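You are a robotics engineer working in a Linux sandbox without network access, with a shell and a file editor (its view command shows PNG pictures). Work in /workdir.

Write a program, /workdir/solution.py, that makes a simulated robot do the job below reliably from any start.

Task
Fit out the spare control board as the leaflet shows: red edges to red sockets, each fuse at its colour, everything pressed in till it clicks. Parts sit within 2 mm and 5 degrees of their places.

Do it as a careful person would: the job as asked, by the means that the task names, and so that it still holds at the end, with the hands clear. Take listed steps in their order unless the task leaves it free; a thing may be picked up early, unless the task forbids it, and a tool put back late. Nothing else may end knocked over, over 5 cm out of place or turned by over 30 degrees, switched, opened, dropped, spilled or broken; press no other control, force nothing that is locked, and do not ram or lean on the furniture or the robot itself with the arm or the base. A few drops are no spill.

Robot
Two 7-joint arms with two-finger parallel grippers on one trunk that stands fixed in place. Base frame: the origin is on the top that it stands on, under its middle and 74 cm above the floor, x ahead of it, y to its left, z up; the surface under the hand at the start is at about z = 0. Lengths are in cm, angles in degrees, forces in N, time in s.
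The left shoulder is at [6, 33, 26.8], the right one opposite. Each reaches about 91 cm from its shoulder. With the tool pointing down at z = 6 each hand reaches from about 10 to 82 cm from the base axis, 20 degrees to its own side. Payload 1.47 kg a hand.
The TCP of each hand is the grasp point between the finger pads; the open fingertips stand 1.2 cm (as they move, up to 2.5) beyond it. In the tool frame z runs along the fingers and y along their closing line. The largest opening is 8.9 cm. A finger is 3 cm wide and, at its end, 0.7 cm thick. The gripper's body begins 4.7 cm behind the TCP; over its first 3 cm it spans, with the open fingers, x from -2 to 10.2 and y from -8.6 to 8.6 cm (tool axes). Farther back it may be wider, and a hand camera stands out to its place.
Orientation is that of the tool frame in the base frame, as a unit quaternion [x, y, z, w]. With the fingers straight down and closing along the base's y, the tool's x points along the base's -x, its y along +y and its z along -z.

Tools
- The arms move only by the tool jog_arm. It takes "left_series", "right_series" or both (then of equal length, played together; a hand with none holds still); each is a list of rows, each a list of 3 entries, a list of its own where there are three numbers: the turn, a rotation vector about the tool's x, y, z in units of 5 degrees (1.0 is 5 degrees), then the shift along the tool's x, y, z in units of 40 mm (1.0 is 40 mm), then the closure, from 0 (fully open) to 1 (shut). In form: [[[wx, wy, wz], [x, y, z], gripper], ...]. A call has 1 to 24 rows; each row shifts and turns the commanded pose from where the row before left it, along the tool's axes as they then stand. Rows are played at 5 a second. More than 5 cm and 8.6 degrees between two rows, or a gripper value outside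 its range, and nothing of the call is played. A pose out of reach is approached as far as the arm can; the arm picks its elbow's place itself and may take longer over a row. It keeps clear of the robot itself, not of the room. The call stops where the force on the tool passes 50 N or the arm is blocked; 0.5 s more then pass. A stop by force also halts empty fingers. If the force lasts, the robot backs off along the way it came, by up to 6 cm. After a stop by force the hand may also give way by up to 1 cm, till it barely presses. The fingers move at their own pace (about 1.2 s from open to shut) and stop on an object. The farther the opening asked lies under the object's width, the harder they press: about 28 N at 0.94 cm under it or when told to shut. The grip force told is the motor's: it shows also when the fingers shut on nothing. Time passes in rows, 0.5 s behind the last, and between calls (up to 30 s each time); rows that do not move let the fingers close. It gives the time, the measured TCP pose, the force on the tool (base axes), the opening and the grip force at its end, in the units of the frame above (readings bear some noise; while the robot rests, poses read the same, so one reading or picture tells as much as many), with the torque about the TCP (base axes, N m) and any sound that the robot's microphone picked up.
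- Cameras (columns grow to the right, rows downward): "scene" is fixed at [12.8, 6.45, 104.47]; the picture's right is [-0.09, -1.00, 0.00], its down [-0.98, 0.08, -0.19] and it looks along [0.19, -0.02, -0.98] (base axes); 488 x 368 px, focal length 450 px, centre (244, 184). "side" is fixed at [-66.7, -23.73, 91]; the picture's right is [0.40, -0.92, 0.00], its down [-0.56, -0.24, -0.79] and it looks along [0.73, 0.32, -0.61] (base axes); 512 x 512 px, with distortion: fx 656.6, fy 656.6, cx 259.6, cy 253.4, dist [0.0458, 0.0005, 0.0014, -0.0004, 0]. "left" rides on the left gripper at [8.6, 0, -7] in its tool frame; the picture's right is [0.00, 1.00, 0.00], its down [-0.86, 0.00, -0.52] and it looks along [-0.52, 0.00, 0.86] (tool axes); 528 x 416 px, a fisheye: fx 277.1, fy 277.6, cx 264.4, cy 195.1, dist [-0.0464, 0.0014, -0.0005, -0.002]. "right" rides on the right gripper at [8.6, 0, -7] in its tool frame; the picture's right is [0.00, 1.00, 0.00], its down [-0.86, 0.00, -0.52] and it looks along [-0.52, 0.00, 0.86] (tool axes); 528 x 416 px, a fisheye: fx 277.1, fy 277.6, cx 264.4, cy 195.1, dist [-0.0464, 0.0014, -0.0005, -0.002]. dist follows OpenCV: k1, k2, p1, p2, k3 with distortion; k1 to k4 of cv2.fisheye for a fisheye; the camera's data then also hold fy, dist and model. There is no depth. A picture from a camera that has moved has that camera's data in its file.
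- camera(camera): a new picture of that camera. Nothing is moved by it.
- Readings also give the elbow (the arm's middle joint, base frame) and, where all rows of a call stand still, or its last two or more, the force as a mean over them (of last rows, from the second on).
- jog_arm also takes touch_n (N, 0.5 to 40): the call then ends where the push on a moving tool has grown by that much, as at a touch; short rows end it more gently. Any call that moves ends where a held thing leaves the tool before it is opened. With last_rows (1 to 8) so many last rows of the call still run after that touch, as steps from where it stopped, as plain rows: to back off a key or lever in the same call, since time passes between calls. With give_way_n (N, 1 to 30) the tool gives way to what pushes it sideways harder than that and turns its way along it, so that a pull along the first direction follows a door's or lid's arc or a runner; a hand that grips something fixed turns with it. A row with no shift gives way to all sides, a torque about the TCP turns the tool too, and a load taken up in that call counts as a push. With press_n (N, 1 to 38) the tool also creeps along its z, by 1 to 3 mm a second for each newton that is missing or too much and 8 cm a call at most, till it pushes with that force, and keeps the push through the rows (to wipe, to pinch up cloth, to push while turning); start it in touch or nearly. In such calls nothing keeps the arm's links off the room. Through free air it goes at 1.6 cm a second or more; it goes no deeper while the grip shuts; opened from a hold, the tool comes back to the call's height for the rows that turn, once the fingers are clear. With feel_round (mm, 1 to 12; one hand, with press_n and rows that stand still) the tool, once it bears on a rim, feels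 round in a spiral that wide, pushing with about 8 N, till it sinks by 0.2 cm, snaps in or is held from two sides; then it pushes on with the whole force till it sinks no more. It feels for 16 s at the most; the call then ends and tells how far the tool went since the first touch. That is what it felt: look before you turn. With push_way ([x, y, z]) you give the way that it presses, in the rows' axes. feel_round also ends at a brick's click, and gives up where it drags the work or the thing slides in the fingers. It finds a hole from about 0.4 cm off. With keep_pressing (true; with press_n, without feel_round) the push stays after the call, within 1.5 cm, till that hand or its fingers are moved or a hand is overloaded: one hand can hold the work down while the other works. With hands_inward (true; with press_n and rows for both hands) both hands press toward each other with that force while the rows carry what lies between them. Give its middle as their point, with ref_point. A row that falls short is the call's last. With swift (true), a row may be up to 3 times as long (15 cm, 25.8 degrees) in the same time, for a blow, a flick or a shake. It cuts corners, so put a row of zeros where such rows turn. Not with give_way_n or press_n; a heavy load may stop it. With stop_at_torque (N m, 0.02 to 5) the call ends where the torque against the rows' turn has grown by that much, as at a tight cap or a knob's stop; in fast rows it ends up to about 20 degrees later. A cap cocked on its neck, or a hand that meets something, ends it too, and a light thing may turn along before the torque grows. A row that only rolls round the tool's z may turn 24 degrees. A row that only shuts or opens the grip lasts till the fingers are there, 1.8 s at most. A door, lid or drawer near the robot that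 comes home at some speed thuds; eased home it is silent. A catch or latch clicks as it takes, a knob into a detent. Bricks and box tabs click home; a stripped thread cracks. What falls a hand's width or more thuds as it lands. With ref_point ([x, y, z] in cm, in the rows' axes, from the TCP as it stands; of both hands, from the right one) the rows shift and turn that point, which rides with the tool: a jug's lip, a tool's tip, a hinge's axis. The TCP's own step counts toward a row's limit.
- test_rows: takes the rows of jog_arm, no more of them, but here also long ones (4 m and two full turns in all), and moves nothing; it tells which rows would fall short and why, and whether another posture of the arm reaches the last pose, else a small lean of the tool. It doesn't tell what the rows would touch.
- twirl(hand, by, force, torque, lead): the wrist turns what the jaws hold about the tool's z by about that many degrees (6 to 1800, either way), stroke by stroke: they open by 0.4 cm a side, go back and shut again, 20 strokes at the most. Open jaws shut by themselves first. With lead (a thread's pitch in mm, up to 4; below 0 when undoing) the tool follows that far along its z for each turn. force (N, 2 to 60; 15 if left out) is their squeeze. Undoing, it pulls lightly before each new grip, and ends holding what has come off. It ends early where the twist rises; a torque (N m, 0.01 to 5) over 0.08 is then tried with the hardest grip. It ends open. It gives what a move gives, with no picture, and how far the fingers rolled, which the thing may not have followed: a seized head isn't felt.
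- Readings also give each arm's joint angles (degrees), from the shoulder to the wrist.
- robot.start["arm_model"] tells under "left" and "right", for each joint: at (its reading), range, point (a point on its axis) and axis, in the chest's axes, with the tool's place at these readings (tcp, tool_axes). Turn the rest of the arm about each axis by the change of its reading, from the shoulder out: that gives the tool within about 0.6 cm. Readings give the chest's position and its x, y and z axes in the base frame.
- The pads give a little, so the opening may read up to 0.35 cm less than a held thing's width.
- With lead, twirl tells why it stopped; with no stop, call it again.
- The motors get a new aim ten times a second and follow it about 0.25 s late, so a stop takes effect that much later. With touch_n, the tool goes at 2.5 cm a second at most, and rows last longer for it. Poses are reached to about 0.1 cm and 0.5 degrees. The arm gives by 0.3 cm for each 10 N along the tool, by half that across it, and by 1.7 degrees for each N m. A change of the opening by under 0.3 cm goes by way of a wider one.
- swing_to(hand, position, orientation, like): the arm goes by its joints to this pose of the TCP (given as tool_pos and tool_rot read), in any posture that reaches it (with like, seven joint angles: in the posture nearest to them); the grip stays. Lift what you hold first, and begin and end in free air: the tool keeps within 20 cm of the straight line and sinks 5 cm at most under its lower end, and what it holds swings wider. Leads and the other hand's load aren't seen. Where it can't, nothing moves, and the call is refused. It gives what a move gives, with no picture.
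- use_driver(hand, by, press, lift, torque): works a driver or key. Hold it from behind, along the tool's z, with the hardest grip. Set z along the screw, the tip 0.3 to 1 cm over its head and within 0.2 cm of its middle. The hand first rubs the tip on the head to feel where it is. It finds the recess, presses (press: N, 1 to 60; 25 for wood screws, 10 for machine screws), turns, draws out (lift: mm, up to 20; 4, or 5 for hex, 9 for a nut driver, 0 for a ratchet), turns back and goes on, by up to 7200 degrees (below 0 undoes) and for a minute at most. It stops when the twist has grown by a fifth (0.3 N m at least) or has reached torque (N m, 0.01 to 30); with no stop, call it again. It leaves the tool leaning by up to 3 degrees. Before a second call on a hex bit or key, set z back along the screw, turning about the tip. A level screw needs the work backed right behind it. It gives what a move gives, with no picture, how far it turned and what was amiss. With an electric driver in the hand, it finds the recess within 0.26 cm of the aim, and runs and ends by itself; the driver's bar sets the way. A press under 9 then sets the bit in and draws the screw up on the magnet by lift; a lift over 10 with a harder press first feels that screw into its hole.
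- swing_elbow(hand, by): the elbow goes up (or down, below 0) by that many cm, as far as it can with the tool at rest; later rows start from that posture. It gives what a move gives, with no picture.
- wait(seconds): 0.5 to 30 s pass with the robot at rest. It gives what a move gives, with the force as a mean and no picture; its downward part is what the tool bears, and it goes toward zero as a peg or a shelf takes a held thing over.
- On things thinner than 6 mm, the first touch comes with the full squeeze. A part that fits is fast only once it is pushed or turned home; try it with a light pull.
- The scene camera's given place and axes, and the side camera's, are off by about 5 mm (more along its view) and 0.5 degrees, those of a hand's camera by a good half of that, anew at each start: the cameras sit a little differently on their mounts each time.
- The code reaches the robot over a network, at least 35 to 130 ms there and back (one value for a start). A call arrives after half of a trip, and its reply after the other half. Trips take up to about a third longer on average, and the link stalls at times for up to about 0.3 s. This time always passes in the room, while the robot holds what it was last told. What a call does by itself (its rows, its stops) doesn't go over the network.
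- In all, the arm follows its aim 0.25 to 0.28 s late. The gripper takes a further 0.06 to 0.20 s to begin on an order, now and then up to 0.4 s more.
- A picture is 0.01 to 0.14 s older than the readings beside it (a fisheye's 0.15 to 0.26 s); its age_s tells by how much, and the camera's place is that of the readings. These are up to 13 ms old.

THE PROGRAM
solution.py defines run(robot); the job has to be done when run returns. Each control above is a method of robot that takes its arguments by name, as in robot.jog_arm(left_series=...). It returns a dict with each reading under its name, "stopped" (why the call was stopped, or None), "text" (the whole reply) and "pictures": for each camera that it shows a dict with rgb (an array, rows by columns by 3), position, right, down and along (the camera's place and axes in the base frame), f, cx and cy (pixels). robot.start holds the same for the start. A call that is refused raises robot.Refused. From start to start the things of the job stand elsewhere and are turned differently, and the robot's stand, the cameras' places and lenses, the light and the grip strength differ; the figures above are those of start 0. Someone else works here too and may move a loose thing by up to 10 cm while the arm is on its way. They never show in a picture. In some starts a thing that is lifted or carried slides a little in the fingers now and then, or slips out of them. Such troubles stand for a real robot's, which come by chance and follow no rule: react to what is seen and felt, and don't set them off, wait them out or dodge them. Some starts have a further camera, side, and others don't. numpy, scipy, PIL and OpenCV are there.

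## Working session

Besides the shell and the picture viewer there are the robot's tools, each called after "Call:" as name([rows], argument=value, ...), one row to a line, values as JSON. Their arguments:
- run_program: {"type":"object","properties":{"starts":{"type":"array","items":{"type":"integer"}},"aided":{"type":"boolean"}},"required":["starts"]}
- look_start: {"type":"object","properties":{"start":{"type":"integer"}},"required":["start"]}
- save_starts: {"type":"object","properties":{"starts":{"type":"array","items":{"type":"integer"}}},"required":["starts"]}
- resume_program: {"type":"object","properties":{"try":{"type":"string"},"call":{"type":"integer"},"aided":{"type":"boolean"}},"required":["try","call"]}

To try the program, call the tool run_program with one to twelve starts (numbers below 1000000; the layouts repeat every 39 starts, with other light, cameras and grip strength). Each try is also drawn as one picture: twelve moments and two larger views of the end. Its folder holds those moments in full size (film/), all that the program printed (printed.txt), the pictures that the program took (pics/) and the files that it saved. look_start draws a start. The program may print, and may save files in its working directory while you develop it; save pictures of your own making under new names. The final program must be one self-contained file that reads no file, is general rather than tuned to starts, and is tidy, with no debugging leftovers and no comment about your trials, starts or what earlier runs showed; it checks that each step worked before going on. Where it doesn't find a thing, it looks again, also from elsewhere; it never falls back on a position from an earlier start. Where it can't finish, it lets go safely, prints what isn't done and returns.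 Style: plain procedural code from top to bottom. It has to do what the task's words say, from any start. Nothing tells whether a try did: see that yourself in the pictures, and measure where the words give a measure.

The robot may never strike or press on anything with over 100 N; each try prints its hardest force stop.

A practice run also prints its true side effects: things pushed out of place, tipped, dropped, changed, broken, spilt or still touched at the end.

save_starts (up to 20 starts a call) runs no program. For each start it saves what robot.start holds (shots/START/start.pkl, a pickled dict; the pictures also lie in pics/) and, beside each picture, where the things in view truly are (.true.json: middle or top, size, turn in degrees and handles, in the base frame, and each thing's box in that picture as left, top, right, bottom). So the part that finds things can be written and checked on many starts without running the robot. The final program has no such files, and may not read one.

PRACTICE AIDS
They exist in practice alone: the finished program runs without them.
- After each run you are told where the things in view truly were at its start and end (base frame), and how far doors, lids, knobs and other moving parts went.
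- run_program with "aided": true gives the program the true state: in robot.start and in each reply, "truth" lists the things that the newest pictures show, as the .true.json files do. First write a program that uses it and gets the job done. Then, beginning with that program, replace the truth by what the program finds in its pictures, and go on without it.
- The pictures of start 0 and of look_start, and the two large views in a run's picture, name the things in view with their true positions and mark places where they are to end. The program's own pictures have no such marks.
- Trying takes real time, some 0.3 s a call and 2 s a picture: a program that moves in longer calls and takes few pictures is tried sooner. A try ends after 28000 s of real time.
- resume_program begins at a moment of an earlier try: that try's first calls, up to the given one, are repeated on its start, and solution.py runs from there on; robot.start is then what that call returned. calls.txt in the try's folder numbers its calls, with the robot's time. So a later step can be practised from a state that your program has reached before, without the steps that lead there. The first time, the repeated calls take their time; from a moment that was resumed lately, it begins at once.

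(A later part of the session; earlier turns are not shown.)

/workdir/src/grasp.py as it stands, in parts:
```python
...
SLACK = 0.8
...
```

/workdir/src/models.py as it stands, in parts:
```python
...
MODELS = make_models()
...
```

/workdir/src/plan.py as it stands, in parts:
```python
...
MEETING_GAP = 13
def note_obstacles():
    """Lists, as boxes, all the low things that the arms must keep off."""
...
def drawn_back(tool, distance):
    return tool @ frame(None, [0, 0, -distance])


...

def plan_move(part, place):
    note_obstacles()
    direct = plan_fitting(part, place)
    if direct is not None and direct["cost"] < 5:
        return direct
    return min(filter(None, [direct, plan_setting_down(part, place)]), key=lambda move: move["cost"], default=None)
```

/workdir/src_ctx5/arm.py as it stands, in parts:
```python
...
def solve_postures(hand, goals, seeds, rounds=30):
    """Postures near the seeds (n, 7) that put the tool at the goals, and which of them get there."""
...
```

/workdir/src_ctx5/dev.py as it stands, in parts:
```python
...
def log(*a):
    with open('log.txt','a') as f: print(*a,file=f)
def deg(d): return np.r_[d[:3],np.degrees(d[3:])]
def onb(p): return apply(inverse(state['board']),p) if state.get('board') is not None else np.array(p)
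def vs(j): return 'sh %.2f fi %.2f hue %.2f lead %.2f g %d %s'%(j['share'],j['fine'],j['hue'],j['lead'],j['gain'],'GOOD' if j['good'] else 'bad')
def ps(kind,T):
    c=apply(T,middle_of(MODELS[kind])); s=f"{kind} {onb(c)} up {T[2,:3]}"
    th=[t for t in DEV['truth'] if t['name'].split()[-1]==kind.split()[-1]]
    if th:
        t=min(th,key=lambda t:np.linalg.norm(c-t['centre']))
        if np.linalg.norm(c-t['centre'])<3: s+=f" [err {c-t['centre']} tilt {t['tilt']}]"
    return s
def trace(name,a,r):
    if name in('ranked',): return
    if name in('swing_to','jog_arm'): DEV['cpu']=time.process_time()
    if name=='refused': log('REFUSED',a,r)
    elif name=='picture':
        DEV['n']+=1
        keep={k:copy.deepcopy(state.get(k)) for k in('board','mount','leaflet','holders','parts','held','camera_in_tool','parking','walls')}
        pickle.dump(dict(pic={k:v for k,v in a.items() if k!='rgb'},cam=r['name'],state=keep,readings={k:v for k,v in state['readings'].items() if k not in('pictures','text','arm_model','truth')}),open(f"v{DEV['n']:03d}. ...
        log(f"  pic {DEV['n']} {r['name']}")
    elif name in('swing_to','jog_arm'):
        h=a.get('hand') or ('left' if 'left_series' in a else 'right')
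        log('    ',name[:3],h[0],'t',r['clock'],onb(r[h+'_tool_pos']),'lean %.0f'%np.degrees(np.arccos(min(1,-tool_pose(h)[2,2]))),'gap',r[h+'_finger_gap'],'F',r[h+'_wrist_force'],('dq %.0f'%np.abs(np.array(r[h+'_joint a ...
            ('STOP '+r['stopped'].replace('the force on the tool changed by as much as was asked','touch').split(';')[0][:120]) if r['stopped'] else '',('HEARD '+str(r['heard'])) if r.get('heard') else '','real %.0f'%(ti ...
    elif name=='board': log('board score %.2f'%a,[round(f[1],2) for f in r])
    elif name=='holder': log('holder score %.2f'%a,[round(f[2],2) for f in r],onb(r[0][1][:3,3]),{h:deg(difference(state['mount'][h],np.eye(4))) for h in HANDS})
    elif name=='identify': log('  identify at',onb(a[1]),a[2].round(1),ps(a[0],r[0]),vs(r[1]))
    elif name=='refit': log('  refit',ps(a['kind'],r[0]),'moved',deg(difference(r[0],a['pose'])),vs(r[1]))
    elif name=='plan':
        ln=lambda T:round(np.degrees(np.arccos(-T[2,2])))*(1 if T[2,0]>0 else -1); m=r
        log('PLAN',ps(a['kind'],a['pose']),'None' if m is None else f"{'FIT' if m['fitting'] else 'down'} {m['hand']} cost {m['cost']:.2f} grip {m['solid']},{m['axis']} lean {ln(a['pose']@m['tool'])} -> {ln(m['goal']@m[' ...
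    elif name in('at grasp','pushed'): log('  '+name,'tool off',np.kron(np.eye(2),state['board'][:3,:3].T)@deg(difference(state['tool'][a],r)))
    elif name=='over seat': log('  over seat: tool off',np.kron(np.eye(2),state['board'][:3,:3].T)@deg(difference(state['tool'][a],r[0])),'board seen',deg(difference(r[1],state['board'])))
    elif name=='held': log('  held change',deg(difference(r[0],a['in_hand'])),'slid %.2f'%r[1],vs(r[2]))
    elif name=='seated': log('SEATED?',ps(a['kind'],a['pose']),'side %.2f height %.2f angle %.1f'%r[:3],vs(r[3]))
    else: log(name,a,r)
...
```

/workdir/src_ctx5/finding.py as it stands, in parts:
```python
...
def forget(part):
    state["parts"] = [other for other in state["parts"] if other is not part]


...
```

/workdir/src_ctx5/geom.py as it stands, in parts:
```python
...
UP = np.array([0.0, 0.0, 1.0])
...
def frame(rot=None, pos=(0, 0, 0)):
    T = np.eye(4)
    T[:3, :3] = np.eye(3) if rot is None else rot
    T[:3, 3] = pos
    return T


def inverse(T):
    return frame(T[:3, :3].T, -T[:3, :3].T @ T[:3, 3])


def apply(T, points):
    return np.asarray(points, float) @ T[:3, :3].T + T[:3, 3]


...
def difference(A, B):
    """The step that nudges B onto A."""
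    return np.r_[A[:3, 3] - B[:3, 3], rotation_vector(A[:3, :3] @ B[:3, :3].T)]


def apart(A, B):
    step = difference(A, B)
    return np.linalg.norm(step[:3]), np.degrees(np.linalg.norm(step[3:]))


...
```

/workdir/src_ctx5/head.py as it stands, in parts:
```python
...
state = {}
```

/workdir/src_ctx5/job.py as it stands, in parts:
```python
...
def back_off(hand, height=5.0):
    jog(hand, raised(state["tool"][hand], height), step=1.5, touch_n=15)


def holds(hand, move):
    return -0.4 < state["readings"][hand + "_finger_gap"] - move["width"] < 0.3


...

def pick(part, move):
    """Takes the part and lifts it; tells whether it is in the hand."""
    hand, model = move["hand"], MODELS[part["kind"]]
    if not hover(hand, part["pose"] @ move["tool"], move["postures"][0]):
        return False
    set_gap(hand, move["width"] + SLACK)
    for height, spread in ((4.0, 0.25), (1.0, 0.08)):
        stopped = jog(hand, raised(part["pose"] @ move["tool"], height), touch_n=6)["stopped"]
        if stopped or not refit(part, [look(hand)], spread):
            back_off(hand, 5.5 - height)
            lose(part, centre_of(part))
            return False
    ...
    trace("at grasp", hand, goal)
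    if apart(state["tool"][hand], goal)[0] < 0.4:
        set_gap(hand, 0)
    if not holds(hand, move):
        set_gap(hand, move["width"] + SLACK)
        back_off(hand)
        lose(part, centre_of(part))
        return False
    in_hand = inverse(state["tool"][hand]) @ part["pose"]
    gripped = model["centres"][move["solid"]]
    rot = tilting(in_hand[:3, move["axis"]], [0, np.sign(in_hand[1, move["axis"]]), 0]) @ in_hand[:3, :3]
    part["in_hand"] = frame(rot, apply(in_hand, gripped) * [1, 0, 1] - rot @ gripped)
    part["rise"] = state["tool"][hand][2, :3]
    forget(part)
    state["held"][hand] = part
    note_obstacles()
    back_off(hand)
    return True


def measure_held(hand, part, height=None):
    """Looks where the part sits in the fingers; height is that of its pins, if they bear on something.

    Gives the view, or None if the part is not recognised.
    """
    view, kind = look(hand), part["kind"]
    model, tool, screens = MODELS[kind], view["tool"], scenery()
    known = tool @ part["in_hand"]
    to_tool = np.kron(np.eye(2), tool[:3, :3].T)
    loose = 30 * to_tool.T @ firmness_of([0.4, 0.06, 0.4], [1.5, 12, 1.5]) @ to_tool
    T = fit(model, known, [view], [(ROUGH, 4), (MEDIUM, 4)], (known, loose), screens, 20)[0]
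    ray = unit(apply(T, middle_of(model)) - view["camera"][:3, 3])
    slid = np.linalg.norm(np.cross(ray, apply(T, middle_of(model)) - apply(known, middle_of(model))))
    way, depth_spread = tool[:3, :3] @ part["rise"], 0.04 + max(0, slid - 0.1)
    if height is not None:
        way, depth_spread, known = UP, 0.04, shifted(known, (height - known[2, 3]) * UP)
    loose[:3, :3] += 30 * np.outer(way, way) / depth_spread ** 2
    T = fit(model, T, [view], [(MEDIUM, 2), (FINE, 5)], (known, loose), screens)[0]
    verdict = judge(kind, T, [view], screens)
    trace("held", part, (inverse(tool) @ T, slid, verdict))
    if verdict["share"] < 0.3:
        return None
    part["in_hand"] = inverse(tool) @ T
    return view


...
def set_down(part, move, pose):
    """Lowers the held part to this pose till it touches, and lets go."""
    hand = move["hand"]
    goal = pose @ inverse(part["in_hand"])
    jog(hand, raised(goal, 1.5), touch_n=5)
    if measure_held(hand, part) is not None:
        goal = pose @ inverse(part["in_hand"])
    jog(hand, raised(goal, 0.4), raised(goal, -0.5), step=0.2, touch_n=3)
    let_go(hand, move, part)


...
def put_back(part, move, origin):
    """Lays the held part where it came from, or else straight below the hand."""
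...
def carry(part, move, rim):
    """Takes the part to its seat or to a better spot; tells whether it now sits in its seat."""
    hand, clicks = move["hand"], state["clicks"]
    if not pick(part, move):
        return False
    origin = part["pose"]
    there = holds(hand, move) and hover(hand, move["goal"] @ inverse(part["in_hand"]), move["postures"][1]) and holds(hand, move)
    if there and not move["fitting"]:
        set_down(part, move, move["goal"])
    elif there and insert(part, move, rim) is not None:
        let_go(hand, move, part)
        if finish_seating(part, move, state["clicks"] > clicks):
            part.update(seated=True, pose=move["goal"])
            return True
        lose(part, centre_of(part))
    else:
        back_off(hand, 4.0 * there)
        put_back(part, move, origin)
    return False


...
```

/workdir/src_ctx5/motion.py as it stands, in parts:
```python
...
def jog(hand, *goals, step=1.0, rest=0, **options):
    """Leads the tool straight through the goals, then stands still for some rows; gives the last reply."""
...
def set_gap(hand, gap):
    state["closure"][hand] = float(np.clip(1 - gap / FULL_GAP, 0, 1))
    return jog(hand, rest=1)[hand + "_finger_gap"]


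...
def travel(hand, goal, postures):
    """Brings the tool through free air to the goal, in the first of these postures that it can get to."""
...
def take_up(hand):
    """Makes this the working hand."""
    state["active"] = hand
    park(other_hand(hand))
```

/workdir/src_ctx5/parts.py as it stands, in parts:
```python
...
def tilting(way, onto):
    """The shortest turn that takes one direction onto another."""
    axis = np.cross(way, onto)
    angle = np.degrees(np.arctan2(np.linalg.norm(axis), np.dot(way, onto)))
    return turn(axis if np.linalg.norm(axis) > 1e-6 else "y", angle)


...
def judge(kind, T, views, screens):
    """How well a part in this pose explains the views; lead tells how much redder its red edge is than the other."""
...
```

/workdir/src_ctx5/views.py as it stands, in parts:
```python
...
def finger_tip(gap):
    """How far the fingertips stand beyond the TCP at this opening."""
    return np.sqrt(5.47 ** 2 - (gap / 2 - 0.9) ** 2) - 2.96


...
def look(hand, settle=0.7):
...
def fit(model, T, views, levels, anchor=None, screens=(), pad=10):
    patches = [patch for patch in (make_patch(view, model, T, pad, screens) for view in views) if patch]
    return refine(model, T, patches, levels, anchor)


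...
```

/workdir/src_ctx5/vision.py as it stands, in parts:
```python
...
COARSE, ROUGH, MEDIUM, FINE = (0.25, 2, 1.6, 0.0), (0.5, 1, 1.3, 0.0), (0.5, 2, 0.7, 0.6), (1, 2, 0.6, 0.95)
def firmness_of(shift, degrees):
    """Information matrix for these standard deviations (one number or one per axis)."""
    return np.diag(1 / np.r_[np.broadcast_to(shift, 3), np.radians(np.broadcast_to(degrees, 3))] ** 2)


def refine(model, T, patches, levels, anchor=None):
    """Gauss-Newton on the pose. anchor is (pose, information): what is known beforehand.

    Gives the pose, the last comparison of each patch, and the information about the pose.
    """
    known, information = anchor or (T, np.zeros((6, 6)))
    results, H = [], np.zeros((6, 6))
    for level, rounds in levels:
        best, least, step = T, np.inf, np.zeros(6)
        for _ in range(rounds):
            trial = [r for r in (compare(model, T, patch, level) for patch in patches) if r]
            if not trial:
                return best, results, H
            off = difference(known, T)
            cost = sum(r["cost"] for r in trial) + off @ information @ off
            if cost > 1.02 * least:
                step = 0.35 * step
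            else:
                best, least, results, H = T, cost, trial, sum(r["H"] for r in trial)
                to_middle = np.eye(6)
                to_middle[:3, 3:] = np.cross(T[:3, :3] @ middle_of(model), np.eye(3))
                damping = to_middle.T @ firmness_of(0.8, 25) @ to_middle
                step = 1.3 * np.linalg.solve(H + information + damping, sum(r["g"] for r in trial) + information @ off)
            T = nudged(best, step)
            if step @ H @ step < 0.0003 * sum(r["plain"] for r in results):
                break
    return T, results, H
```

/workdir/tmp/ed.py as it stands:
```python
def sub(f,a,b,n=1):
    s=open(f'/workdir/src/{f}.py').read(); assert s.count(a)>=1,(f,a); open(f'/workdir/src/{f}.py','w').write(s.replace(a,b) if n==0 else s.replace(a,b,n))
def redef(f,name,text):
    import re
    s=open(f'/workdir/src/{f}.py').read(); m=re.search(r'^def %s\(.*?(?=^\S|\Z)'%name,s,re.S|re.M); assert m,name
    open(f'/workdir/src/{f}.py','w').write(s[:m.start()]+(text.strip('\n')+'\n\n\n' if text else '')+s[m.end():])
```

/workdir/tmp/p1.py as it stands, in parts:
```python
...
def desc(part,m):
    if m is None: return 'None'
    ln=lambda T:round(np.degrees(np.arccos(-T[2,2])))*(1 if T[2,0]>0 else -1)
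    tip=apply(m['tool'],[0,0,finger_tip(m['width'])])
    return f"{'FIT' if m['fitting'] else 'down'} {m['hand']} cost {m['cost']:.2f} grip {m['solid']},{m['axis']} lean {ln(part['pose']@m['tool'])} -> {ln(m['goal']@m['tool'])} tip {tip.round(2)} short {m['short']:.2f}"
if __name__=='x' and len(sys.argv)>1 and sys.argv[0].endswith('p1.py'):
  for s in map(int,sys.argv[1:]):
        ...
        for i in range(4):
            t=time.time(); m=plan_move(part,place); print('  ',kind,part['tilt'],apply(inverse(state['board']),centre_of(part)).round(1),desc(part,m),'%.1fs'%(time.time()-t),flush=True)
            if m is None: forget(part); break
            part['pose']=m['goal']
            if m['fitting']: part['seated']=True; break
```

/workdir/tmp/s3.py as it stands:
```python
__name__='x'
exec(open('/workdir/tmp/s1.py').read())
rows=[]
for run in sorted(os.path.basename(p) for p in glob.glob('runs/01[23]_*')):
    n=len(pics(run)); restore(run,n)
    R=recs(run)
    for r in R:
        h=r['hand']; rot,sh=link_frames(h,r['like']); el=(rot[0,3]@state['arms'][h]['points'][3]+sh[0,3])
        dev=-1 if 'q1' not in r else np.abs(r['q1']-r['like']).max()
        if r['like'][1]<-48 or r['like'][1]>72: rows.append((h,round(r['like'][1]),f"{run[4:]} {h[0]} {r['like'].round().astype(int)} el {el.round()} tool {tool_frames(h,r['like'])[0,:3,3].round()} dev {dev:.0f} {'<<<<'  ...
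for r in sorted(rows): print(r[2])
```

```bash
cd /workdir && cat > tmp/e.py <<'EOF'
exec(open('/workdir/tmp/ed.py').read())
redef('plan','plan_move','''
def plan_move(part, place):
    note_obstacles()
    best = None
    for planner, extra, good_enough in ((plan_fitting, 0, 4), (plan_handing, 1, 10), (plan_setting_down, 2, 0)):
        move = planner(part, place)
        if move is not None and (best is None or move["cost"] + extra < best["cost"]):
            best = dict(move, cost=move["cost"] + extra)
        if best is not None and best["cost"] < good_enough:
            break
    return best
''')
sub('job','''    in_hand = inverse(state["tool"][hand]) @ part["pose"]
    gripped = model["centres"][move["solid"]]
    rot = tilting(in_hand[:3, move["axis"]], [0, np.sign(in_hand[1, move["axis"]]), 0]) @ in_hand[:3, :3]
    part["in_hand"] = frame(rot, apply(in_hand, gripped) * [1, 0, 1] - rot @ gripped)
    part["rise"] = state["tool"][hand][2, :3]
    forget(part)
    state["held"][hand] = part
    note_obstacles()
    back_off(hand)
    return True
''','''    note_held(part, move, UP)
    forget(part)
    note_obstacles()
    back_off(hand)
    return True


def hand_over(part, give):
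    """Passes the held part to the other hand; tells whether that one now holds it."""
    take, model = give["taker"], MODELS[part["kind"]]
    first, second = give["hand"], take["hand"]
    if not travel(first, give["meeting"] @ give["tool"], give["meeting_postures"][0]) or not holds(first, give):
        return False
    views = [measure_held(first, part)]
    if views[0] is None:
        return False
    tool = state["tool"][first]
    part["pose"] = tool @ part["in_hand"]
    set_gap(second, take["width"] + SLACK)
    before = drawn_back(part["pose"] @ take["tool"], MEETING_GAP)
    if not travel(second, before, solve_postures(second, before, give["meeting_postures"][1])[0]):
        return False
    for distance in (3.0, 1.0):
        if jog(second, drawn_back(part["pose"] @ take["tool"], distance), touch_n=4)["stopped"]:
            break
        views = [views[0], look(second)]
        anchor = (part["pose"], 30 * in_axes(firmness_of([0.15, 0.04, 0.15], [1, 6, 1]), tool))
        part["pose"] = fit(model, part["pose"], views, [(MEDIUM, 3), (FINE, 4)], anchor, views[0]["fingers"])[0]
        trace("meeting", part, (difference(part["pose"], anchor[0]), judge(part["kind"], part["pose"], views[1:], views[0]["fingers"])))
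    else:
        goal = part["pose"] @ take["tool"]
        jog(second, goal, step=0.25, touch_n=3, rest=1)
        trace("at grasp", second, goal)
        if apart(state["tool"][second], goal)[0] < 0.25 and holds(first, give):
            set_gap(second, 0)
    taken = holds(second, take)
    if taken:
        note_held(part, take, tool[:3, 1])
        state["held"][first] = None
    set_gap(*((first, give["width"] + SLACK) if taken else (second, take["width"] + SLACK)))
    jog(second, before, step=2, touch_n=10)
    take_up(second if taken else first)
    return taken
''')
sub('job','hand, model = move["hand"], MODELS[part["kind"]]\n    if not hover','hand = move["hand"]\n    if not hover')
sub('job','def pick(part, move):','''def note_held(part, move, sure_way):
    """Notes how the part lies in the shut fingers; sure_way is the direction along which its place is best known."""
    tool, gripped = state["tool"][move["hand"]], MODELS[part["kind"]]["centres"][move["solid"]]
    in_hand = inverse(tool) @ part["pose"]
    rot = tilting(in_hand[:3, move["axis"]], [0, np.sign(in_hand[1, move["axis"]]), 0]) @ in_hand[:3, :3]
    part["in_hand"] = frame(rot, apply(in_hand, gripped) * [1, 0, 1] - rot @ gripped)
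    part["sure way"] = sure_way @ tool[:3, :3]
    state["held"][move["hand"]] = part


def pick(part, move):''')
sub('job','part["rise"]','part["sure way"]',0)
sub('job','''    to_tool = np.kron(np.eye(2), tool[:3, :3].T)
    loose = 30 * to_tool.T @ firmness_of([0.4, 0.06, 0.4], [1.5, 12, 1.5]) @ to_tool
''','''    loose = 30 * in_axes(firmness_of([0.4, 0.06, 0.4], [1.5, 12, 1.5]), tool)
''')
sub('vision','def refine(','''def in_axes(information, T):
    """An information matrix that was given in the axes of T, in the outer axes."""
    turned = np.kron(np.eye(2), T[:3, :3])
    return turned @ information @ turned.T


def refine(''')
sub('job','''    origin = part["pose"]
    there =''','''    origin = part["pose"]
    if "taker" in move:
        if not hand_over(part, move):
            put_back(part, move, origin)
            return False
        move = dict(move["taker"], postures=[None] + move["taker"]["postures"])
        hand = move["hand"]
    there =''')
s=open('src/dev.py').read()
a=s.index("        log('PLAN'"); b=s.index("    elif name in('at grasp'")
s=s[:a]+'''        ds=lambda m:f"{m['hand']} cost {m['cost']:.2f} grip {m['solid']},{m['axis']} tip {apply(m['tool'],[0,0,finger_tip(m['width'])])}"
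        if m is None: t='None'
        elif 'taker' in m: t=f"HAND {ds(m)} lean {ln(a['pose']@m['tool'])} | {ds(m['taker'])} lean {ln(m['taker']['goal']@m['taker']['tool'])} meet {onb(m['meeting'][:3,3]).round()} {ln(m['meeting']@m['tool'])} {ln(m['meeting']@m['taker']['tool'])}"
        else: t=f"{'FIT' if m['fitting'] else 'down'} {ds(m)} lean {ln(a['pose']@m['tool'])} -> {ln(m['goal']@m['tool'])} to {onb(m['goal'][:3,3])}"
        log('PLAN',ps(a['kind'],a['pose']),t)
    elif name=='meeting': log('  meeting',ps(a['kind'],a['pose']),'moved',deg(r[0]),vs(r[1]))
'''+s[b:]
open('src/dev.py','w').write(s)
s=open('tmp/p1.py').read()
a=s.index("    tip=apply"); b=s.index("if __name__")
s=s[:a]+'''    ds=lambda m:f"{m['hand']} {m['cost']:.2f} grip {m['solid']},{m['axis']} tip {apply(m['tool'],[0,0,finger_tip(m['width'])]).round(2)}"
    if 'taker' in m: return f"HAND {ds(m)} lean {ln(part['pose']@m['tool'])} | {ds(m['taker'])} lean {ln(m['taker']['goal']@m['taker']['tool'])} meet {apply(inverse(state['board']),m['meeting'][:3,3]).round()} {ln(m['meeting']@m['tool'])} {ln(m['meeting']@m['taker']['tool'])}"
    return f"{'FIT' if m['fitting'] else 'down'} {ds(m)} lean {ln(part['pose']@m['tool'])} -> {ln(m['goal']@m['tool'])}"
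'''+s[b:].replace("            part['pose']=m['goal']","            m=m.get('taker',m); part['pose']=m['goal']")
open('tmp/p1.py','w').write(s)
EOF
python tmp/e.py; python tmp/p1.py 0 5 2>&1 | cut -c1-230
```

```text
start7 l [   9 -105  -67  175  -69  106 -122] el [-22.  42.  21.] tool [18. 47.  9.] dev 4 
start0 l [  89 -103  -92  175  -78   54  -19] el [11. 62. 20.] tool [20.  5. 17.] dev 5 
start0 l [ 131 -103  -61  155  -68  114 -149] el [29. 52. 23.] tool [24. 14. 14.] dev 5 
start0 l [ -11 -102   10   77   10   49  134] el [-23.  27.  26.] tool [-39.  12.  78.] dev 1 
start0 l [ 117 -102  -71  162  -71   93 -106] el [24. 57. 23.] tool [22. 11. 13.] dev 5 
start0 l [ 103 -100  -81  169  -73   71  -63] el [18. 60. 23.] tool [20.  8. 13.] dev 5 
start7 l [  15  -95  -54  164  -56  108 -120] el [-21.  45.  27.] tool [17. 50. 15.] dev 1 
start0 l [ 84 -94 -74 175 -61  57 -14] el [ 8. 63. 26.] tool [22.  9. 17.] dev 2 
start12 l [147 -94 -53 173 -54  98  14] el [33. 45. 28.] tool [ 5. 15. 13.] dev 5 
start2 l [116 -93 -18 173   8  78 -75] el [20. 59. 30.] tool [-6. 17. 25.] dev 1 
start0 l [-10 -92  25  73  14  50 126] el [-23.  26.  30.] tool [-30.  -3.  78.] dev 1 
start7 l [140 -91 -47 174 -59 114 -34] el [31. 49. 30.] tool [15. 18. 13.] dev 5 
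start7 l [  24  -90  -41  153  -44  112 -116] el [-19.  48.  31.] tool [18. 50. 23.] dev 1 
start2 l [117 -88 -39 173 -60  74 -68] el [22. 57. 32.] tool [15.  7. 21.] dev 4 
start0 l [ 135  -87  -48  140  -54  115 -149] el [29. 51. 32.] tool [27. 14. 24.] dev 2 
start0 l [-11 -87   7  89   6  53 138] el [-22.  27.  34.] tool [-12.  21.  88.] dev 1 
start7 l [  21  -87  -58  171  -57   94 -100] el [-20.  48.  31.] tool [22. 44. 11.] dev 2 
start0 l [ 79 -85 -57 175 -45  60  -9] el [ 5. 62. 32.] tool [21. 12. 17.] dev 3 
start7 l [144 -85 -38 162 -51 119 -35] el [31. 47. 34.] tool [17. 17. 20.] dev 5 
start7 l [  32  -84  -29  142  -33  117 -113] el [-17.  51.  34.] tool [18. 47. 31.] dev 0 
start0 l [ -9 -83  41  70  18  52 118] el [-22.  25.  34.] tool [-24. -15.  74.] dev 0 
start7 l [122 -79 -45 175 -54  96 -21] el [24. 55. 36.] tool [15. 18. 12.] dev 2 
start7 l [147 -78 -29 150 -43 124 -37] el [31. 46. 37.] tool [17. 17. 27.] dev 4 
start0 l [ 142  -76  -35  124  -41  121 -149] el [29. 48. 38.] tool [24. 14. 36.] dev 3 
start0 l [ 74 -76 -40 175 -28  63  -4] el [ 2. 60. 38.] tool [19. 14. 17.] dev 0 
start2 l [ 54 -76  34 166  37  83 131] el [-12.  54.  38.] tool [ 3. 12. 19.] dev 1 
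start0 l [ -8 -73  56  66  21  54 110] el [-20.  25.  38.] tool [-22. -23.  66.] dev 3 
start7 l [-102  -73   25  171   24   81    4] el [14.  7. 40.] tool [11. 50. 17.] dev 3 
start7 l [156 -73 -21 137 -35 132 -33] el [31. 42. 40.] tool [15. 18. 35.] dev 6 
start0 l [-11 -72   4 101   1  56 142] el [-20.  27.  41.] tool [15. 30. 84.] dev 1 
start7 l [   7  -71  -35  170  -34   79 -120] el [-20.  39.  40.] tool [23. 43. 16.] dev 1 
start7 l [ -3 -70   4 171   4  79 -26] el [-20.  31.  42.] tool [23. 32. 18.] dev 1 
start7 l [ 33 -70 -49 167 -45  81 -78] el [-14.  51.  40.] tool [26. 39. 14.] dev 2 
start7 l [108 -70 -45 175 -50  83  -5] el [18. 57. 40.] tool [16. 18. 11.] dev 4 
start0 l [  2 -69  96 115  37  45  56] el [-22.  29.  37.] tool [ -4. -22.  16.] dev 1 
start2 l [ 94 -69 -28 175 -27  73 -72] el [10. 58. 42.] tool [13. 16. 14.] dev 2 
start7 l [  15  -69  -37  141  -26  114 -124] el [-18.  43.  41.] tool [16. 48. 29.] dev 0 
start0 l [ 69 -68 -22 175 -12  66   0] el [-1. 57. 42.] tool [16. 16. 16.] dev 2 
start2 l [  29  -68  -54  163  121  -46 -164] el [-15.  50.  40.] tool [28. 48. 14.] dev 1 
start2 l [-138  -68   22  171   21   76  -84] el [26. 17. 42.] tool [-2. 50. 16.] dev 3 
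start7 l [-65 -68  -4 169  -4  79 122] el [-5. 10. 43.] tool [12. 49. 19.] dev 1 
start7 l [129 -68 -75 143 -47  91  60] el [27. 50. 39.] tool [24. 13. 13.] dev 6 
start0 l [ -1 -67  88  97  33  49  72] el [-21.  27.  38.] tool [-12. -28.  29.] dev 0 
start12 l [ 135  -67  -19  166  -18   80 -137] el [25. 50. 43.] tool [-1. 15. 20.] dev 2 
start0 l [  5 -66  37  69 -17  -3  64] el [-19.  32.  43.] tool [-39.   2.  92.] dev 3 
start0 l [ -4 -66  80  80  29  52  87] el [-20.  26.  40.] tool [-18. -30.  44.] dev 3 
start0 l [ 11 -66  21  73 -11  -6  47] el [-19.  36.  43.] tool [-35.  19.  99.] dev 1 
start0 l [ 17 -66   5  76  -5 -10  30] el [-18.  40.  43.] tool [-29.  37. 103.] dev 10 
start0 l [ 23 -66 -12  79  -4 -13  18] el [-16.  44.  43.] tool [-21.  56. 102.] dev 5 
start7 l [112 -66 -67 145 -41  88  40] el [20. 55. 41.] tool [27. 16. 16.] dev 5 
start0 l [ -1 -65  52  66 -24   1  82] el [-19.  28.  42.] tool [-41. -12.  82.] dev 3 
start0 l [ -7 -65  68  63 -30   4  99] el [-19.  25.  41.] tool [-42. -23.  71.] dev 1 
start0 l [ -8 -65  71  63  26  56 102] el [-19.  25.  41.] tool [-25. -28.  58.] dev 1 
start7 l [  61  -65  -45  175  -44   69 -116] el [-3. 57. 42.] tool [24. 25. 10.] dev 1 
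start7 l [140 -65 -21 139 -31 120 -29] el [26. 47. 44.] tool [14. 17. 33.] dev 5 
start0 l [ -5 -64 107 109  17  50  76] el [-20.  26.  38.] tool [ -3. -21.  11.] dev 0 
start12 l [  92  -64    5  176    5   68 -158] el [ 6. 57. 44.] tool [ 4. 15. 14.] dev 1 
start2 l [-120  -64   29  169   14   69  -62] el [20. 13. 44.] tool [ 1. 54. 18.] dev 4 
start7 l [ 95 -64 -58 148 -36  85  21] el [13. 58. 42.] tool [28. 19. 19.] dev 4 
start7 l [-43 -64  47 159  42  79 147] el [-9. 13. 43.] tool [31. 28. 18.] dev 1 
start0 l [ 130  -63  -52  128  -31  115 -154] el [25. 49. 43.] tool [24. 16. 29.] dev 2 
start12 l [ -63  -63  -17  170  -24   71 -101] el [-6. 12. 45.] tool [ 7. 54. 17.] dev 1 
start12 l [ 72 -63  -9 170  -8  73 126] el [-1. 56. 45.] tool [15. 16. 17.] dev 1 
start2 l [  33  -63  -37  162  101  -25 -159] el [-12.  49.  44.] tool [41. 45. 27.] dev 1 
start7 l [ 78 -63 -50 151 -31  83   1] el [ 5. 58. 43.] tool [29. 23. 20.] dev 3 
start0 l [ 104  -62  -53  170  -25   76 -112] el [16. 56. 43.] tool [ 9. 18. 12.] dev 2 
start7 l [ 95 -62 -45 175 -47  70  11] el [12. 57. 44.] tool [18. 18. 10.] dev 1 
start7 l [-25 -62 -15 153 -15  87 -57] el [-16.  24.  45.] tool [19. 49. 27.] dev 1 
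start0 l [  72  -61   23  171   21   70 -166] el [-3. 55. 45.] tool [ 4. 13. 15.] dev 2 
start12 l [-39 -61 -24 163 -22  77 -70] el [-14.  20.  45.] tool [14. 53. 20.] dev 0 
start7 l [ 61 -61 -42 154 -26  80 -18] el [-3. 55. 44.] tool [29. 26. 22.] dev 3 
start0 l [ -1 -60  79  71 -28  23 104] el [-19.  28.  43.] tool [-34. -26.  65.] dev 3 
start12 l [  25  -60   -5  167   -4   73 -107] el [-14.  43.  46.] tool [25. 26. 19.] dev 1 
start2 l [-103  -60   36  166    8   61  -40] el [14. 11. 45.] tool [ 7. 58. 19.] dev 3 
start7 l [  5 -60 -17 168 -16  72 -64] el [-17.  37.  46.] tool [26. 38. 17.] dev 0 
start0 l [  71  -59   20  158   18   80 -166] el [-3. 54. 46.] tool [ 3. 12. 23.] dev 3 
start0 l [  72  -59   18  158   16   80 -165] el [-2. 54. 46.] tool [ 3. 12. 23.] dev 2 
start0 l [ -20  -59   48  165   62   72 -101] el [-15.  21.  45.] tool [28. 15. 14.] dev 3 
start0 l [ 53 -59  -1 174  -1  65 -82] el [-7. 51. 47.] tool [18. 18. 14.] dev 1 
start0 l [ 64 -59  -5 175   4  69   5] el [-3. 53. 46.] tool [12. 17. 14.] dev 1 
start0 l [-13 -59 118 103  -3  55  97] el [-19.  23.  40.] tool [ -3. -21.   9.] dev 3 
start12 l [ 23 -59  -2 171  -2  68 -52] el [-15.  42.  46.] tool [24. 26. 16.] dev 0 
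start2 l [  24  -59  -48  164  133  -55 -146] el [-14.  46.  45.] tool [21. 47. 13.] dev 1 
start7 l [ 44 -59 -33 157 -21  77 -38] el [-9. 51. 45.] tool [29. 29. 22.] dev 1 
start7 l [-106  -59   13  131   11  107    6] el [13. 12. 46.] tool [11. 50. 39.] dev 2 
start7 l [-110  -59   14  131   12  107    4] el [15. 12. 46.] tool [11. 50. 39.] dev 4 
start0 l [  78  -58   -6  169   -9   66 -125] el [ 2. 55. 47.] tool [14. 13. 17.] dev 0 
start12 l [  18  -58  -31  162  -27   74 -132] el [-15.  43.  46.] tool [28. 40. 19.] dev 0 
start2 l [  21  -58    0  165    1   75 -153] el [-15.  41.  47.] tool [24. 26. 19.] dev 2 
start36 l [  1 -58   1 175 -20  71 114] el [-16.  33.  47.] tool [23. 40. 14.] dev 0 
start7 l [ 27 -58 -25 159 -16  74 -57] el [-13.  45.  46.] tool [29. 32. 21.] dev 1 
start7 l [-40 -58  -1 172  -1  66  73] el [-11.  19.  47.] tool [21. 46. 15.] dev 0 
start7 l [-42 -58  18 173  17  65  44] el [-9. 17. 47.] tool [24. 42. 14.] dev 1 
start0 l [  69  -57   16  145   14   91 -165] el [-3. 53. 47.] tool [ 3. 12. 30.] dev 2 
start0 l [  70  -57   15  145   13   91 -165] el [-3. 53. 47.] tool [ 3. 12. 30.] dev 2 
start2 l [  37  -57  -20  160   81   -3 -154] el [-10.  48.  47.] tool [46. 28. 38.] dev 5 
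start2 l [ 55 -57 -26 175 -25  62 -22] el [-5. 52. 47.] tool [23. 22. 12.] dev 2 
start2 l [-34 -57  67 154  55  70 -66] el [-11.  16.  45.] tool [31. 16. 12.] dev 4 
start2 l [-85 -57  43 164   2  54 -17] el [ 8. 10. 46.] tool [18. 59. 21.] dev 3 
start7 l [123 -57 -21 141 -27 107 -25] el [20. 50. 47.] tool [14. 15. 31.] dev 0 
start0 l [ 156  -56 -105  108  -11  100  -85] el [31. 39. 42.] tool [27.  7. 16.] dev 2 
start0 l [-12 -56   2 113  -4  60 147] el [-15.  28.  47.] tool [34. 39. 68.] dev 1 
start0 l [138 -56 -73 137 -28 104  42] el [27. 45. 45.] tool [19. 16. 18.] dev 6 
start0 l [144 -56 -84 127 -23 103  -1] el [28. 43. 44.] tool [21. 12. 18.] dev 3 
start0 l [150 -56 -95 118 -17 101 -43] el [30. 41. 43.] tool [23.  9. 17.] dev 0 
start2 l [  17  -56   26  176   25   60 -169] el [-15.  37.  47.] tool [22. 21. 11.] dev 3 
start7 l [ 10 -56 -17 162 -11  71 -77] el [-15.  38.  47.] tool [29. 35. 20.] dev 0 
start0 l [  65  -55   14  132   12  102 -167] el [-4. 52. 48.] tool [ 4. 13. 37.] dev 2 
start0 l [  68  -55   12  133   10  101 -165] el [-3. 52. 48.] tool [ 4. 13. 37.] dev 2 
start0 l [ 44 -55  14 169  16  60 -77] el [-10.  47.  48.] tool [18. 12. 17.] dev 1 
start0 l [120 -55 -42 166 -45 108 168] el [20. 50. 47.] tool [20. 25. 15.] dev 6 
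start0 l [126 -55 -52 156 -40 106 126] el [22. 49. 46.] tool [19. 22. 16.] dev 2 
start0 l [132 -55 -63 147 -34 105  84] el [25. 47. 45.] tool [18. 19. 17.] dev 3 
start12 l [  2 -55  14 173  12  61 -38] el [-15.  33.  48.] tool [26. 28. 14.] dev 2 
start7 l [ -8 -55  -8 165  -5  68 -96] el [-15.  31.  48.] tool [27. 39. 19.] dev 1 
start0 l [  6 -54  90  78 -26  41 110] el [-18.  30.  44.] tool [-29. -26.  54.] dev 1 
start0 l [ 23 -54  -8  94  16  -1 -16] el [-13.  42.  48.] tool [ 16.  41. 102.] dev 2 
start0 l [-20 -54 129  97 -23  60 117] el [-17.  20.  41.] tool [ -5. -22.  10.] dev 0 
start2 l [-117  -54   18  163   18   78  -93] el [17. 15. 48.] tool [ 5. 52. 18.] dev 2 
start7 l [ 81 -54 -46 175 -43  58  27] el [ 6. 55. 47.] tool [21. 18.  9.] dev 1 
start0 l [  77  -53   -7  176  -11   55 -125] el [ 2. 53. 49.] tool [14. 13. 12.] dev 0 
start0 l [ 122  -53  -69  131  -23  111 -156] el [22. 49. 46.] tool [23. 20. 22.] dev 1 
start0 l [ 165  -53 -121   98   -2   99 -131] el [31. 35. 43.] tool [32.  5. 14.] dev 5 
start2 l [-68 -53  50 161  -4  47   5] el [ 2. 12. 47.] tool [30. 54. 21.] dev 2 
start7 l [  -2  -53  -45  140  -18  111 -135] el [-15.  36.  47.] tool [13. 48. 26.] dev 1 
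start7 l [ -25  -53    0  168    0   65 -116] el [-12.  25.  49.] tool [26. 42. 17.] dev 0 
start0 l [ -4 -52 115  92 -23  59 115] el [-18.  27.  43.] tool [-17. -24.  25.] dev 0 
start12 l [ 30 -52  -4 161  -2  82 -62] el [-11.  43.  49.] tool [22. 25. 19.] dev 0 
start7 l [  52  -52  -29  173  -26   59 -142] el [-5. 51. 48.] tool [25. 23. 12.] dev 1 
start7 l [ 46 -52 -40 162 -33  68 -56] el [-6. 50. 48.] tool [30. 31. 15.] dev 2 
start0 l [  76  -51  -22  167   -6   69 -131] el [ 3. 52. 49.] tool [14. 15. 15.] dev 1 
start2 l [  41  -51   -4  159   61   18 -150] el [-8. 46. 49.] tool [37.  8. 38.] dev 2 
start0 l [ 35 -50  29 164  33  55 -72] el [-12.  42.  49.] tool [18.  7. 18.] dev 1 
start0 l [ 59 -50  12 174  21  72  10] el [-5. 49. 50.] tool [ 7. 18. 11.] dev 1 
start2 l [  18  -50  -42  164  145  -63 -128] el [-12.  42.  49.] tool [14. 44. 14.] dev 1 
start7 l [-49 -50  39 169  36  52 -16] el [-4. 16. 49.] tool [31. 40. 13.] dev 1 
start7 l [106 -50 -20 144 -24  95 -21] el [13. 51. 50.] tool [16. 13. 28.] dev 4 
start7 l [116 -50 -58 141 -37  86  79] el [19. 50. 48.] tool [27. 12. 19.] dev 2 
start0 l [ 54 -49   3 169  20  43 -65] el [-5. 48. 50.] tool [20.  6. 19.] dev 0 
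start12 l [-86 -49  41 157  47  57 126] el [ 8. 13. 49.] tool [32. 54. 20.] dev 2 
start2 l [ 83 -49 -12 163 -10  66 130] el [ 5. 52. 50.] tool [14. 11. 18.] dev 4 
start2 l [-50 -49  57 159 -11  39  28] el [-4. 14. 48.] tool [40. 43. 21.] dev 1 
start7 l [  89  -49  -23  161  -14   70 -130] el [ 8. 52. 50.] tool [15. 12. 18.] dev 1 
start7 l [ -9 -49  12 163  10  66 -14] el [-12.  29.  50.] tool [29. 32. 18.] dev 0 
start7 l [ 126  -49  -87  160 -168  -26   78] el [23. 48. 46.] tool [ 5.  7. 15.] dev 5 
start7 l [119 -49 -61 145 -45  71 110] el [20. 49. 48.] tool [28.  7. 17.] dev 5 
start0 l [  79  -48  -23  169  -12   60 -130] el [ 4. 52. 50.] tool [16. 13. 13.] dev 1 
start2 l [ -84   73   90  133  -26  107 -116] el [14. 60. 35.] tool [26. 29. 14.] dev 0 
start0 l [  60   77 -135   92   70  133  125] el [23. 11. 37.] tool [50. 28. 38.] dev 4 
start2 l [-53  80 113 162 -67  98 120] el [27. 53. 34.] tool [21. 15. 10.] dev 2 
start2 l [-60  97 115 170 -67 101 108] el [25. 56. 25.] tool [17. 16. 10.] dev -1 <<<<
start0 l [  67  102 -127  117   84  128  123] el [22.  8. 24.] tool [50. 28. 21.] dev 4 
start0 l [  70  107 -121  122   90  125  124] el [20.  8. 21.] tool [50. 28. 16.] dev 5 
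start36 r [  24 -108   55  167   59  115  -84] el [-22. -41.  21.] tool [  4. -14.  14.] dev 5 
start7 r [ 162 -103  -74  129  -90  111  -77] el [ 35. -37.  22.] tool [29.  3.  9.] dev 6 
start36 r [  23 -101   48  165   53  102  -81] el [-23. -41.  25.] tool [  8. -12.  18.] dev 1 
start36 r [ 21 -97  45 158  48 113 -83] el [-23. -40.  27.] tool [  3. -13.  20.] dev 4 
start36 r [ 20 -96  42 163  48  91 -80] el [-23. -40.  28.] tool [ 12. -10.  22.] dev 2 
start7 r [145 -93 -60 130 -81 104 -80] el [ 33. -46.  28.] tool [38. -3. 22.] dev 5 
start36 r [ 15 -92  35 149  39 116 -86] el [-23. -38.  30.] tool [  4. -14.  26.] dev 1 
start2 r [-49 -87  -6 123  -3 110 -60] el [-13. -11.  34.] tool [  7. -39.  49.] dev 146 <<<<
start7 r [127 -82 -46 130 -72  98 -82] el [ 26. -54.  34.] tool [ 42. -11.  34.] dev 5 
start7 r [150 -82 -67 138 -73  91 -87] el [ 33. -43.  33.] tool [26.  1. 18.] dev 5 
start2 r [-47 -80 -10 139  10 106  42] el [-14. -13.  37.] tool [ 15. -40.  41.] dev 34 <<<<
start36 r [ 19 -79  43 157  51  85 -73] el [-22. -39.  36.] tool [11. -6. 23.] dev 3 
start0 r [ -8 -77  53 162 -86 -39 121] el [-21. -25.  36.] tool [25.  1. 24.] dev 1 
start36 r [ -1 -74 -11 136  66  66 -42] el [-21. -34.  40.] tool [ 26. -23.  66.] dev 1 
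start36 r [ 19 -74  32 148  47 100 -92] el [-20. -39.  39.] tool [ 6. -7. 29.] dev 3 
start0 r [ -11  -72   60  160 -103  -57  130] el [-20. -23.  38.] tool [17. -4. 14.] dev 0 
start12 r [111 -72 -26 162 162 -20  49] el [ 18. -57.  40.] tool [ 7. -3. 30.] dev 0 
start2 r [-48 -72 -33 108  -1  70  82] el [-14. -15.  40.] tool [ -7. -59.  66.] dev 47 <<<<
start7 r [109 -72 -32 130 -62  92 -85] el [ 17. -57.  40.] tool [ 39. -16.  43.] dev 21 <<<<
start0 r [ -17  -70   39  160 -117  -57  120] el [-18. -22.  41.] tool [ 23. -10.  21.] dev 1 
start0 r [ -19  -70   11  162 -115  -37  103] el [-18. -23.  41.] tool [ 34. -19.  36.] dev 1 
start0 r [ -19  -70   25  161 -115  -47  111] el [-18. -23.  41.] tool [ 30. -13.  29.] dev 1 
start0 r [ -15  -69   66  159 -119  -78  138] el [-18. -21.  39.] tool [  8. -13.  11.] dev 2 
start0 r [ -16  -69   53  160 -118  -68  129] el [-18. -22.  40.] tool [ 15. -10.  15.] dev 1 
start0 r [-26 -67   7  97  33 103  84] el [-16. -22.  43.] tool [ 18. -18.  65.] dev 1 
start36 r [-17 -67 -18 119  63  57 -17] el [-18. -27.  43.] tool [ 23. -40.  78.] dev 1 
start7 r [  59  -67  -81  149  -70   75 -169] el [ -3. -58.  39.] tool [ 37. -46.   8.] dev 2 
start7 r [139 -67 -58 147 -59  77 -97] el [ 29. -46.  41.] tool [20. -1. 20.] dev 4 
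start2 r [-64 -64 -27 112  -2  73  95] el [ -7. -12.  44.] tool [ -5. -59.  62.] dev 1 
start36 r [ 14 -64 -10 141  54  67 -55] el [-17. -40.  44.] tool [ 30. -17.  54.] dev 1 
start36 r [ 18 -63  43 151  54  78 -67] el [-18. -37.  44.] tool [11. -1. 24.] dev 2 
start7 r [ 91 -62 -19 130 -53  86 -88] el [  8. -57.  45.] tool [ 35. -17.  48.] dev 3 
start0 r [  4 -61  53 160 -64 -17 106] el [-18. -31.  44.] tool [25.  6. 28.] dev 8 
start36 r [-32 -61 -25 102  61  48   7] el [-15. -22.  45.] tool [  9. -53.  88.] dev 0 
start2 r [-16 -60  16 113  -9 110  -7] el [-15. -25.  46.] tool [ 21. -33.  52.] dev 0 
start0 r [-50 -59  91 132  12  79 108] el [ -6. -10.  42.] tool [ 34. -20.  16.] dev 0 
start36 r [ 21 -59  23 121  30  50 110] el [-16. -39.  46.] tool [20.  1. 63.] dev 48 <<<<
start7 r [-150  -59 -116   98   49  -37   75] el [ 26. -16.  40.] tool [33. 34. 15.] dev 1 
start0 r [-28 -58  -8  75  43  59 129] el [-14. -23.  47.] tool [  7. -29.  98.] dev 0 
start0 r [-47 -58  84 129   7  85 105] el [ -7. -11.  43.] tool [ 34. -20.  21.] dev 0 
start12 r [ 97 -58   4 169   3  69 115] el [  8. -55.  47.] tool [  2. -13.  17.] dev 3 
start2 r [-55 -58 -22 115  45 136 -32] el [ -8. -16.  46.] tool [ 13. -32.  56.] dev 1 
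start2 r [-64 -58  -5 100  49 113  61] el [ -4. -13.  47.] tool [ 24. -32.  66.] dev 3 
start7 r [-150  -58 -113   84   54  -31   72] el [ 26. -16.  41.] tool [40. 37. 25.] dev 1 
start0 r [ -3 -57   7 154 -97 -24  87] el [-16. -31.  47.] tool [ 38. -14.  44.] dev 0 
start2 r [-36 -57   8 110  38  89  25] el [-11. -20.  47.] tool [ 32. -27.  62.] dev 1 
start36 r [ 24 -57  30 146  54  83 -96] el [-15. -39.  47.] tool [ 9.  0. 31.] dev 0 
start7 r [-148  -57 -120   95   72  -44   56] el [ 26. -15.  41.] tool [37. 28. 11.] dev 1 
start0 r [-43 -56 -11  80  46  54 133] el [-10. -19.  48.] tool [  9. -36.  97.] dev 0 
start2 r [-81 -56 -22 116  -2  76 107] el [  1. -12.  47.] tool [ -7. -60.  57.] dev 1 
start7 r [-151  -56 -111   71   59  -24   71] el [ 26. -16.  42.] tool [46. 38. 35.] dev 1 
start0 r [-17 -55   3  81  21  77 140] el [-14. -27.  48.] tool [ 20. -25.  84.] dev 1 
start0 r [-34 -55 -13  84   5 124 -43] el [-12. -22.  48.] tool [  8. -41.  63.] dev 2 
start12 r [  89  -55  -25  168  -23   65 -136] el [  8. -54.  48.] tool [ 16. -13.  15.] dev 0 
start7 r [  59  -55  -67  152  -54   68 -160] el [ -2. -55.  45.] tool [ 37. -39.  13.] dev 2 
start0 r [-112  -54   -7   95  -38  110   95] el [ 13. -14.  48.] tool [-16. -34.  63.] dev 0 
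start0 r [-41 -54  76 137  14  75 110] el [ -8. -14.  45.] tool [ 34. -20.  19.] dev 0 
start0 r [-58 -54 -28 118  21 116 120] el [ -7. -17.  48.] tool [ 11. -47.  48.] dev 2 
start0 r [-59 -54 -14  85  49  48 137] el [ -6. -16.  48.] tool [  7. -44.  96.] dev 1 
start0 r [-84 -54 -12 101  14 124  31] el [  3. -13.  48.] tool [  7. -43.  55.] dev 1 
start36 r [ -35  -54   27  176   36   74 -152] el [-10. -19.  48.] tool [ 22. -31.  10.] dev 4 
start36 r [ 28 -54 -10 146  43  69 -69] el [-12. -43.  48.] tool [ 29. -11.  40.] dev 1 
start36 r [-48 -54 -32  86  59  39  31] el [-10. -19.  48.] tool [-11. -54.  95.] dev 0 
start7 r [-146  -54 -124   91   96  -51   36] el [ 25. -15.  42.] tool [36. 21.  9.] dev 0 
start7 r [-151  -54 -108   57   63  -17   69] el [ 25. -17.  43.] tool [52. 36. 47.] dev 5 
start2 r [ 64 -53  17 165  14  67  47] el [ -4. -51.  49.] tool [  9. -11.  18.] dev 1 
start0 r [ -5 -52  14  87   0  94 152] el [-14. -30.  49.] tool [ 24. -23.  71.] dev 2 
start0 r [-60 -52 -17 106  68 142 -36] el [ -5. -16.  49.] tool [ 15. -26.  64.] dev 4 
start0 r [-74 -52 -17  91  52  42 140] el [ -1. -14.  49.] tool [ -0. -50.  94.] dev 1 
start36 r [ 11 -52  38 162  32  85   0] el [-15. -34.  48.] tool [ 15. -17.  15.] dev 1 
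start7 r [ 129  -52  -49  156  -45   63 -106] el [ 22. -47.  47.] tool [14. -3. 17.] dev 3 
start7 r [ 73 -52  -5 130 -44  80 -90] el [  1. -52.  49.] tool [ 32. -14.  49.] dev 2 
start7 r [-150  -52  -95   53   62  -33   76] el [ 24. -17.  45.] tool [51. 31. 56.] dev 0 
start0 r [  33  -51   11  167    9   64 -137] el [-11. -43.  49.] tool [ 22. -17.  16.] dev 0 
start12 r [ 92 -51   4 129   3 102 113] el [  6. -53.  49.] tool [  2. -13.  39.] dev 5 
start12 r [ 96 -51   2 129   2 101 115] el [  8. -52.  49.] tool [  2. -13.  39.] dev 5 
start2 r [ 84 -51   5 166   5  65  21] el [  4. -52.  49.] tool [  6. -11.  17.] dev 2 
start2 r [-47 -51   5  85  44  92  62] el [ -7. -19.  49.] tool [ 29. -26.  77.] dev 1 
start2 r [-79 -51 -20 102  47 100  55] el [  0. -14.  49.] tool [ 14. -50.  69.] dev 3 
start7 r [-144  -51 -127   88  119  -58   17] el [ 24. -15.  43.] tool [32. 15.  8.] dev 1 
start7 r [ 44 -50  11 161   9  69 162] el [ -9. -46.  50.] tool [ 19. -13.  20.] dev 3 
start7 r [-150  -50  -80   47   63  -49   77] el [ 22. -17.  46.] tool [49. 25. 61.] dev 2 
start0 r [  6 -49  25  93 -22 112 163] el [-13. -33.  50.] tool [ 21. -25.  62.] dev 0 
start0 r [ 37 -49  35 166  30  61 -94] el [-11. -42.  49.] tool [ 14. -10.  14.] dev 2 
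start0 r [-32 -49  62 143  17  71 112] el [ -9. -18.  48.] tool [ 34. -21.  20.] dev 1 
start7 r [-149  -49  -64   40   64  -65   79] el [ 21. -18.  48.] tool [47. 19. 63.] dev 3 
start2 r [ 14 -48   3 139   2  89  63] el [-12. -37.  50.] tool [ 28. -25.  33.] dev 1 
start2 r [ 65 -48  -3 176  -3  53 -64] el [ -2. -50.  50.] tool [ 16. -14.  11.] dev 1 
start2 r [-77 -48 -24 130  -8 113  99] el [ -0. -15.  50.] tool [ -1. -49.  35.] dev 1 
start2 r [-98 -48 -17 120  -3  79 119] el [  7. -14.  50.] tool [-10. -60.  49.] dev 0 
start7 r [-143  -48 -130   84  141  -66   -2] el [ 23. -15.  44.] tool [26. 11. 10.] dev 1 
start7 r [-124   72 -147  107   29   35   67] el [-11. -53.  40.] tool [-22. -10.  78.] dev 2 
start7 r [-143   75 -155  136   19   37   48] el [-17. -47.  39.] tool [11. -1. 62.] dev 1 
start7 r [-163   77 -128  157  101   64  -18] el [-22. -37.  37.] tool [ 9.  9. 31.] dev 5 
start7 r [-141   78 -156  122   20   34   55] el [-17. -49.  37.] tool [-1. -6. 75.] dev 3 
start7 r [-149   82 -131  161   87   25  -46] el [-21. -44.  34.] tool [16.  3. 41.] dev 3 
start7 r [-141   83 -158  107   24   31   60] el [-17. -49.  35.] tool [-15. -16.  85.] dev 3 
start7 r [-146   84 -142  159   71    5  -36] el [-20. -46.  34.] tool [18. -4. 56.] dev 50 <<<<
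start0 r [  38   86  101   57  -93  101 -147] el [ 26. -11.  30.] tool [30. 31. 11.] dev 6 
start7 r [-165   93 -123  161  106   69  -32] el [-24. -36.  28.] tool [ 9.  8. 30.] dev 17 <<<<
start7 r [-168  109 -118  166  111   75  -47] el [-23. -35.  20.] tool [11.  7. 29.] dev 29 <<<<
Traceback (most recent call last):
  File "/workdir/tmp/p1.py", line 26, in <module>
    world(s); print('start',s,len(state['low boxes']))
    ~~~~~^^^
  File "/workdir/tmp/p1.py", line 3, in world
    S=setup(s); state.update(active='left',setbacks=0,tried=[],hints=[])
      ^^^^^
NameError: name 'setup' is not defined
```

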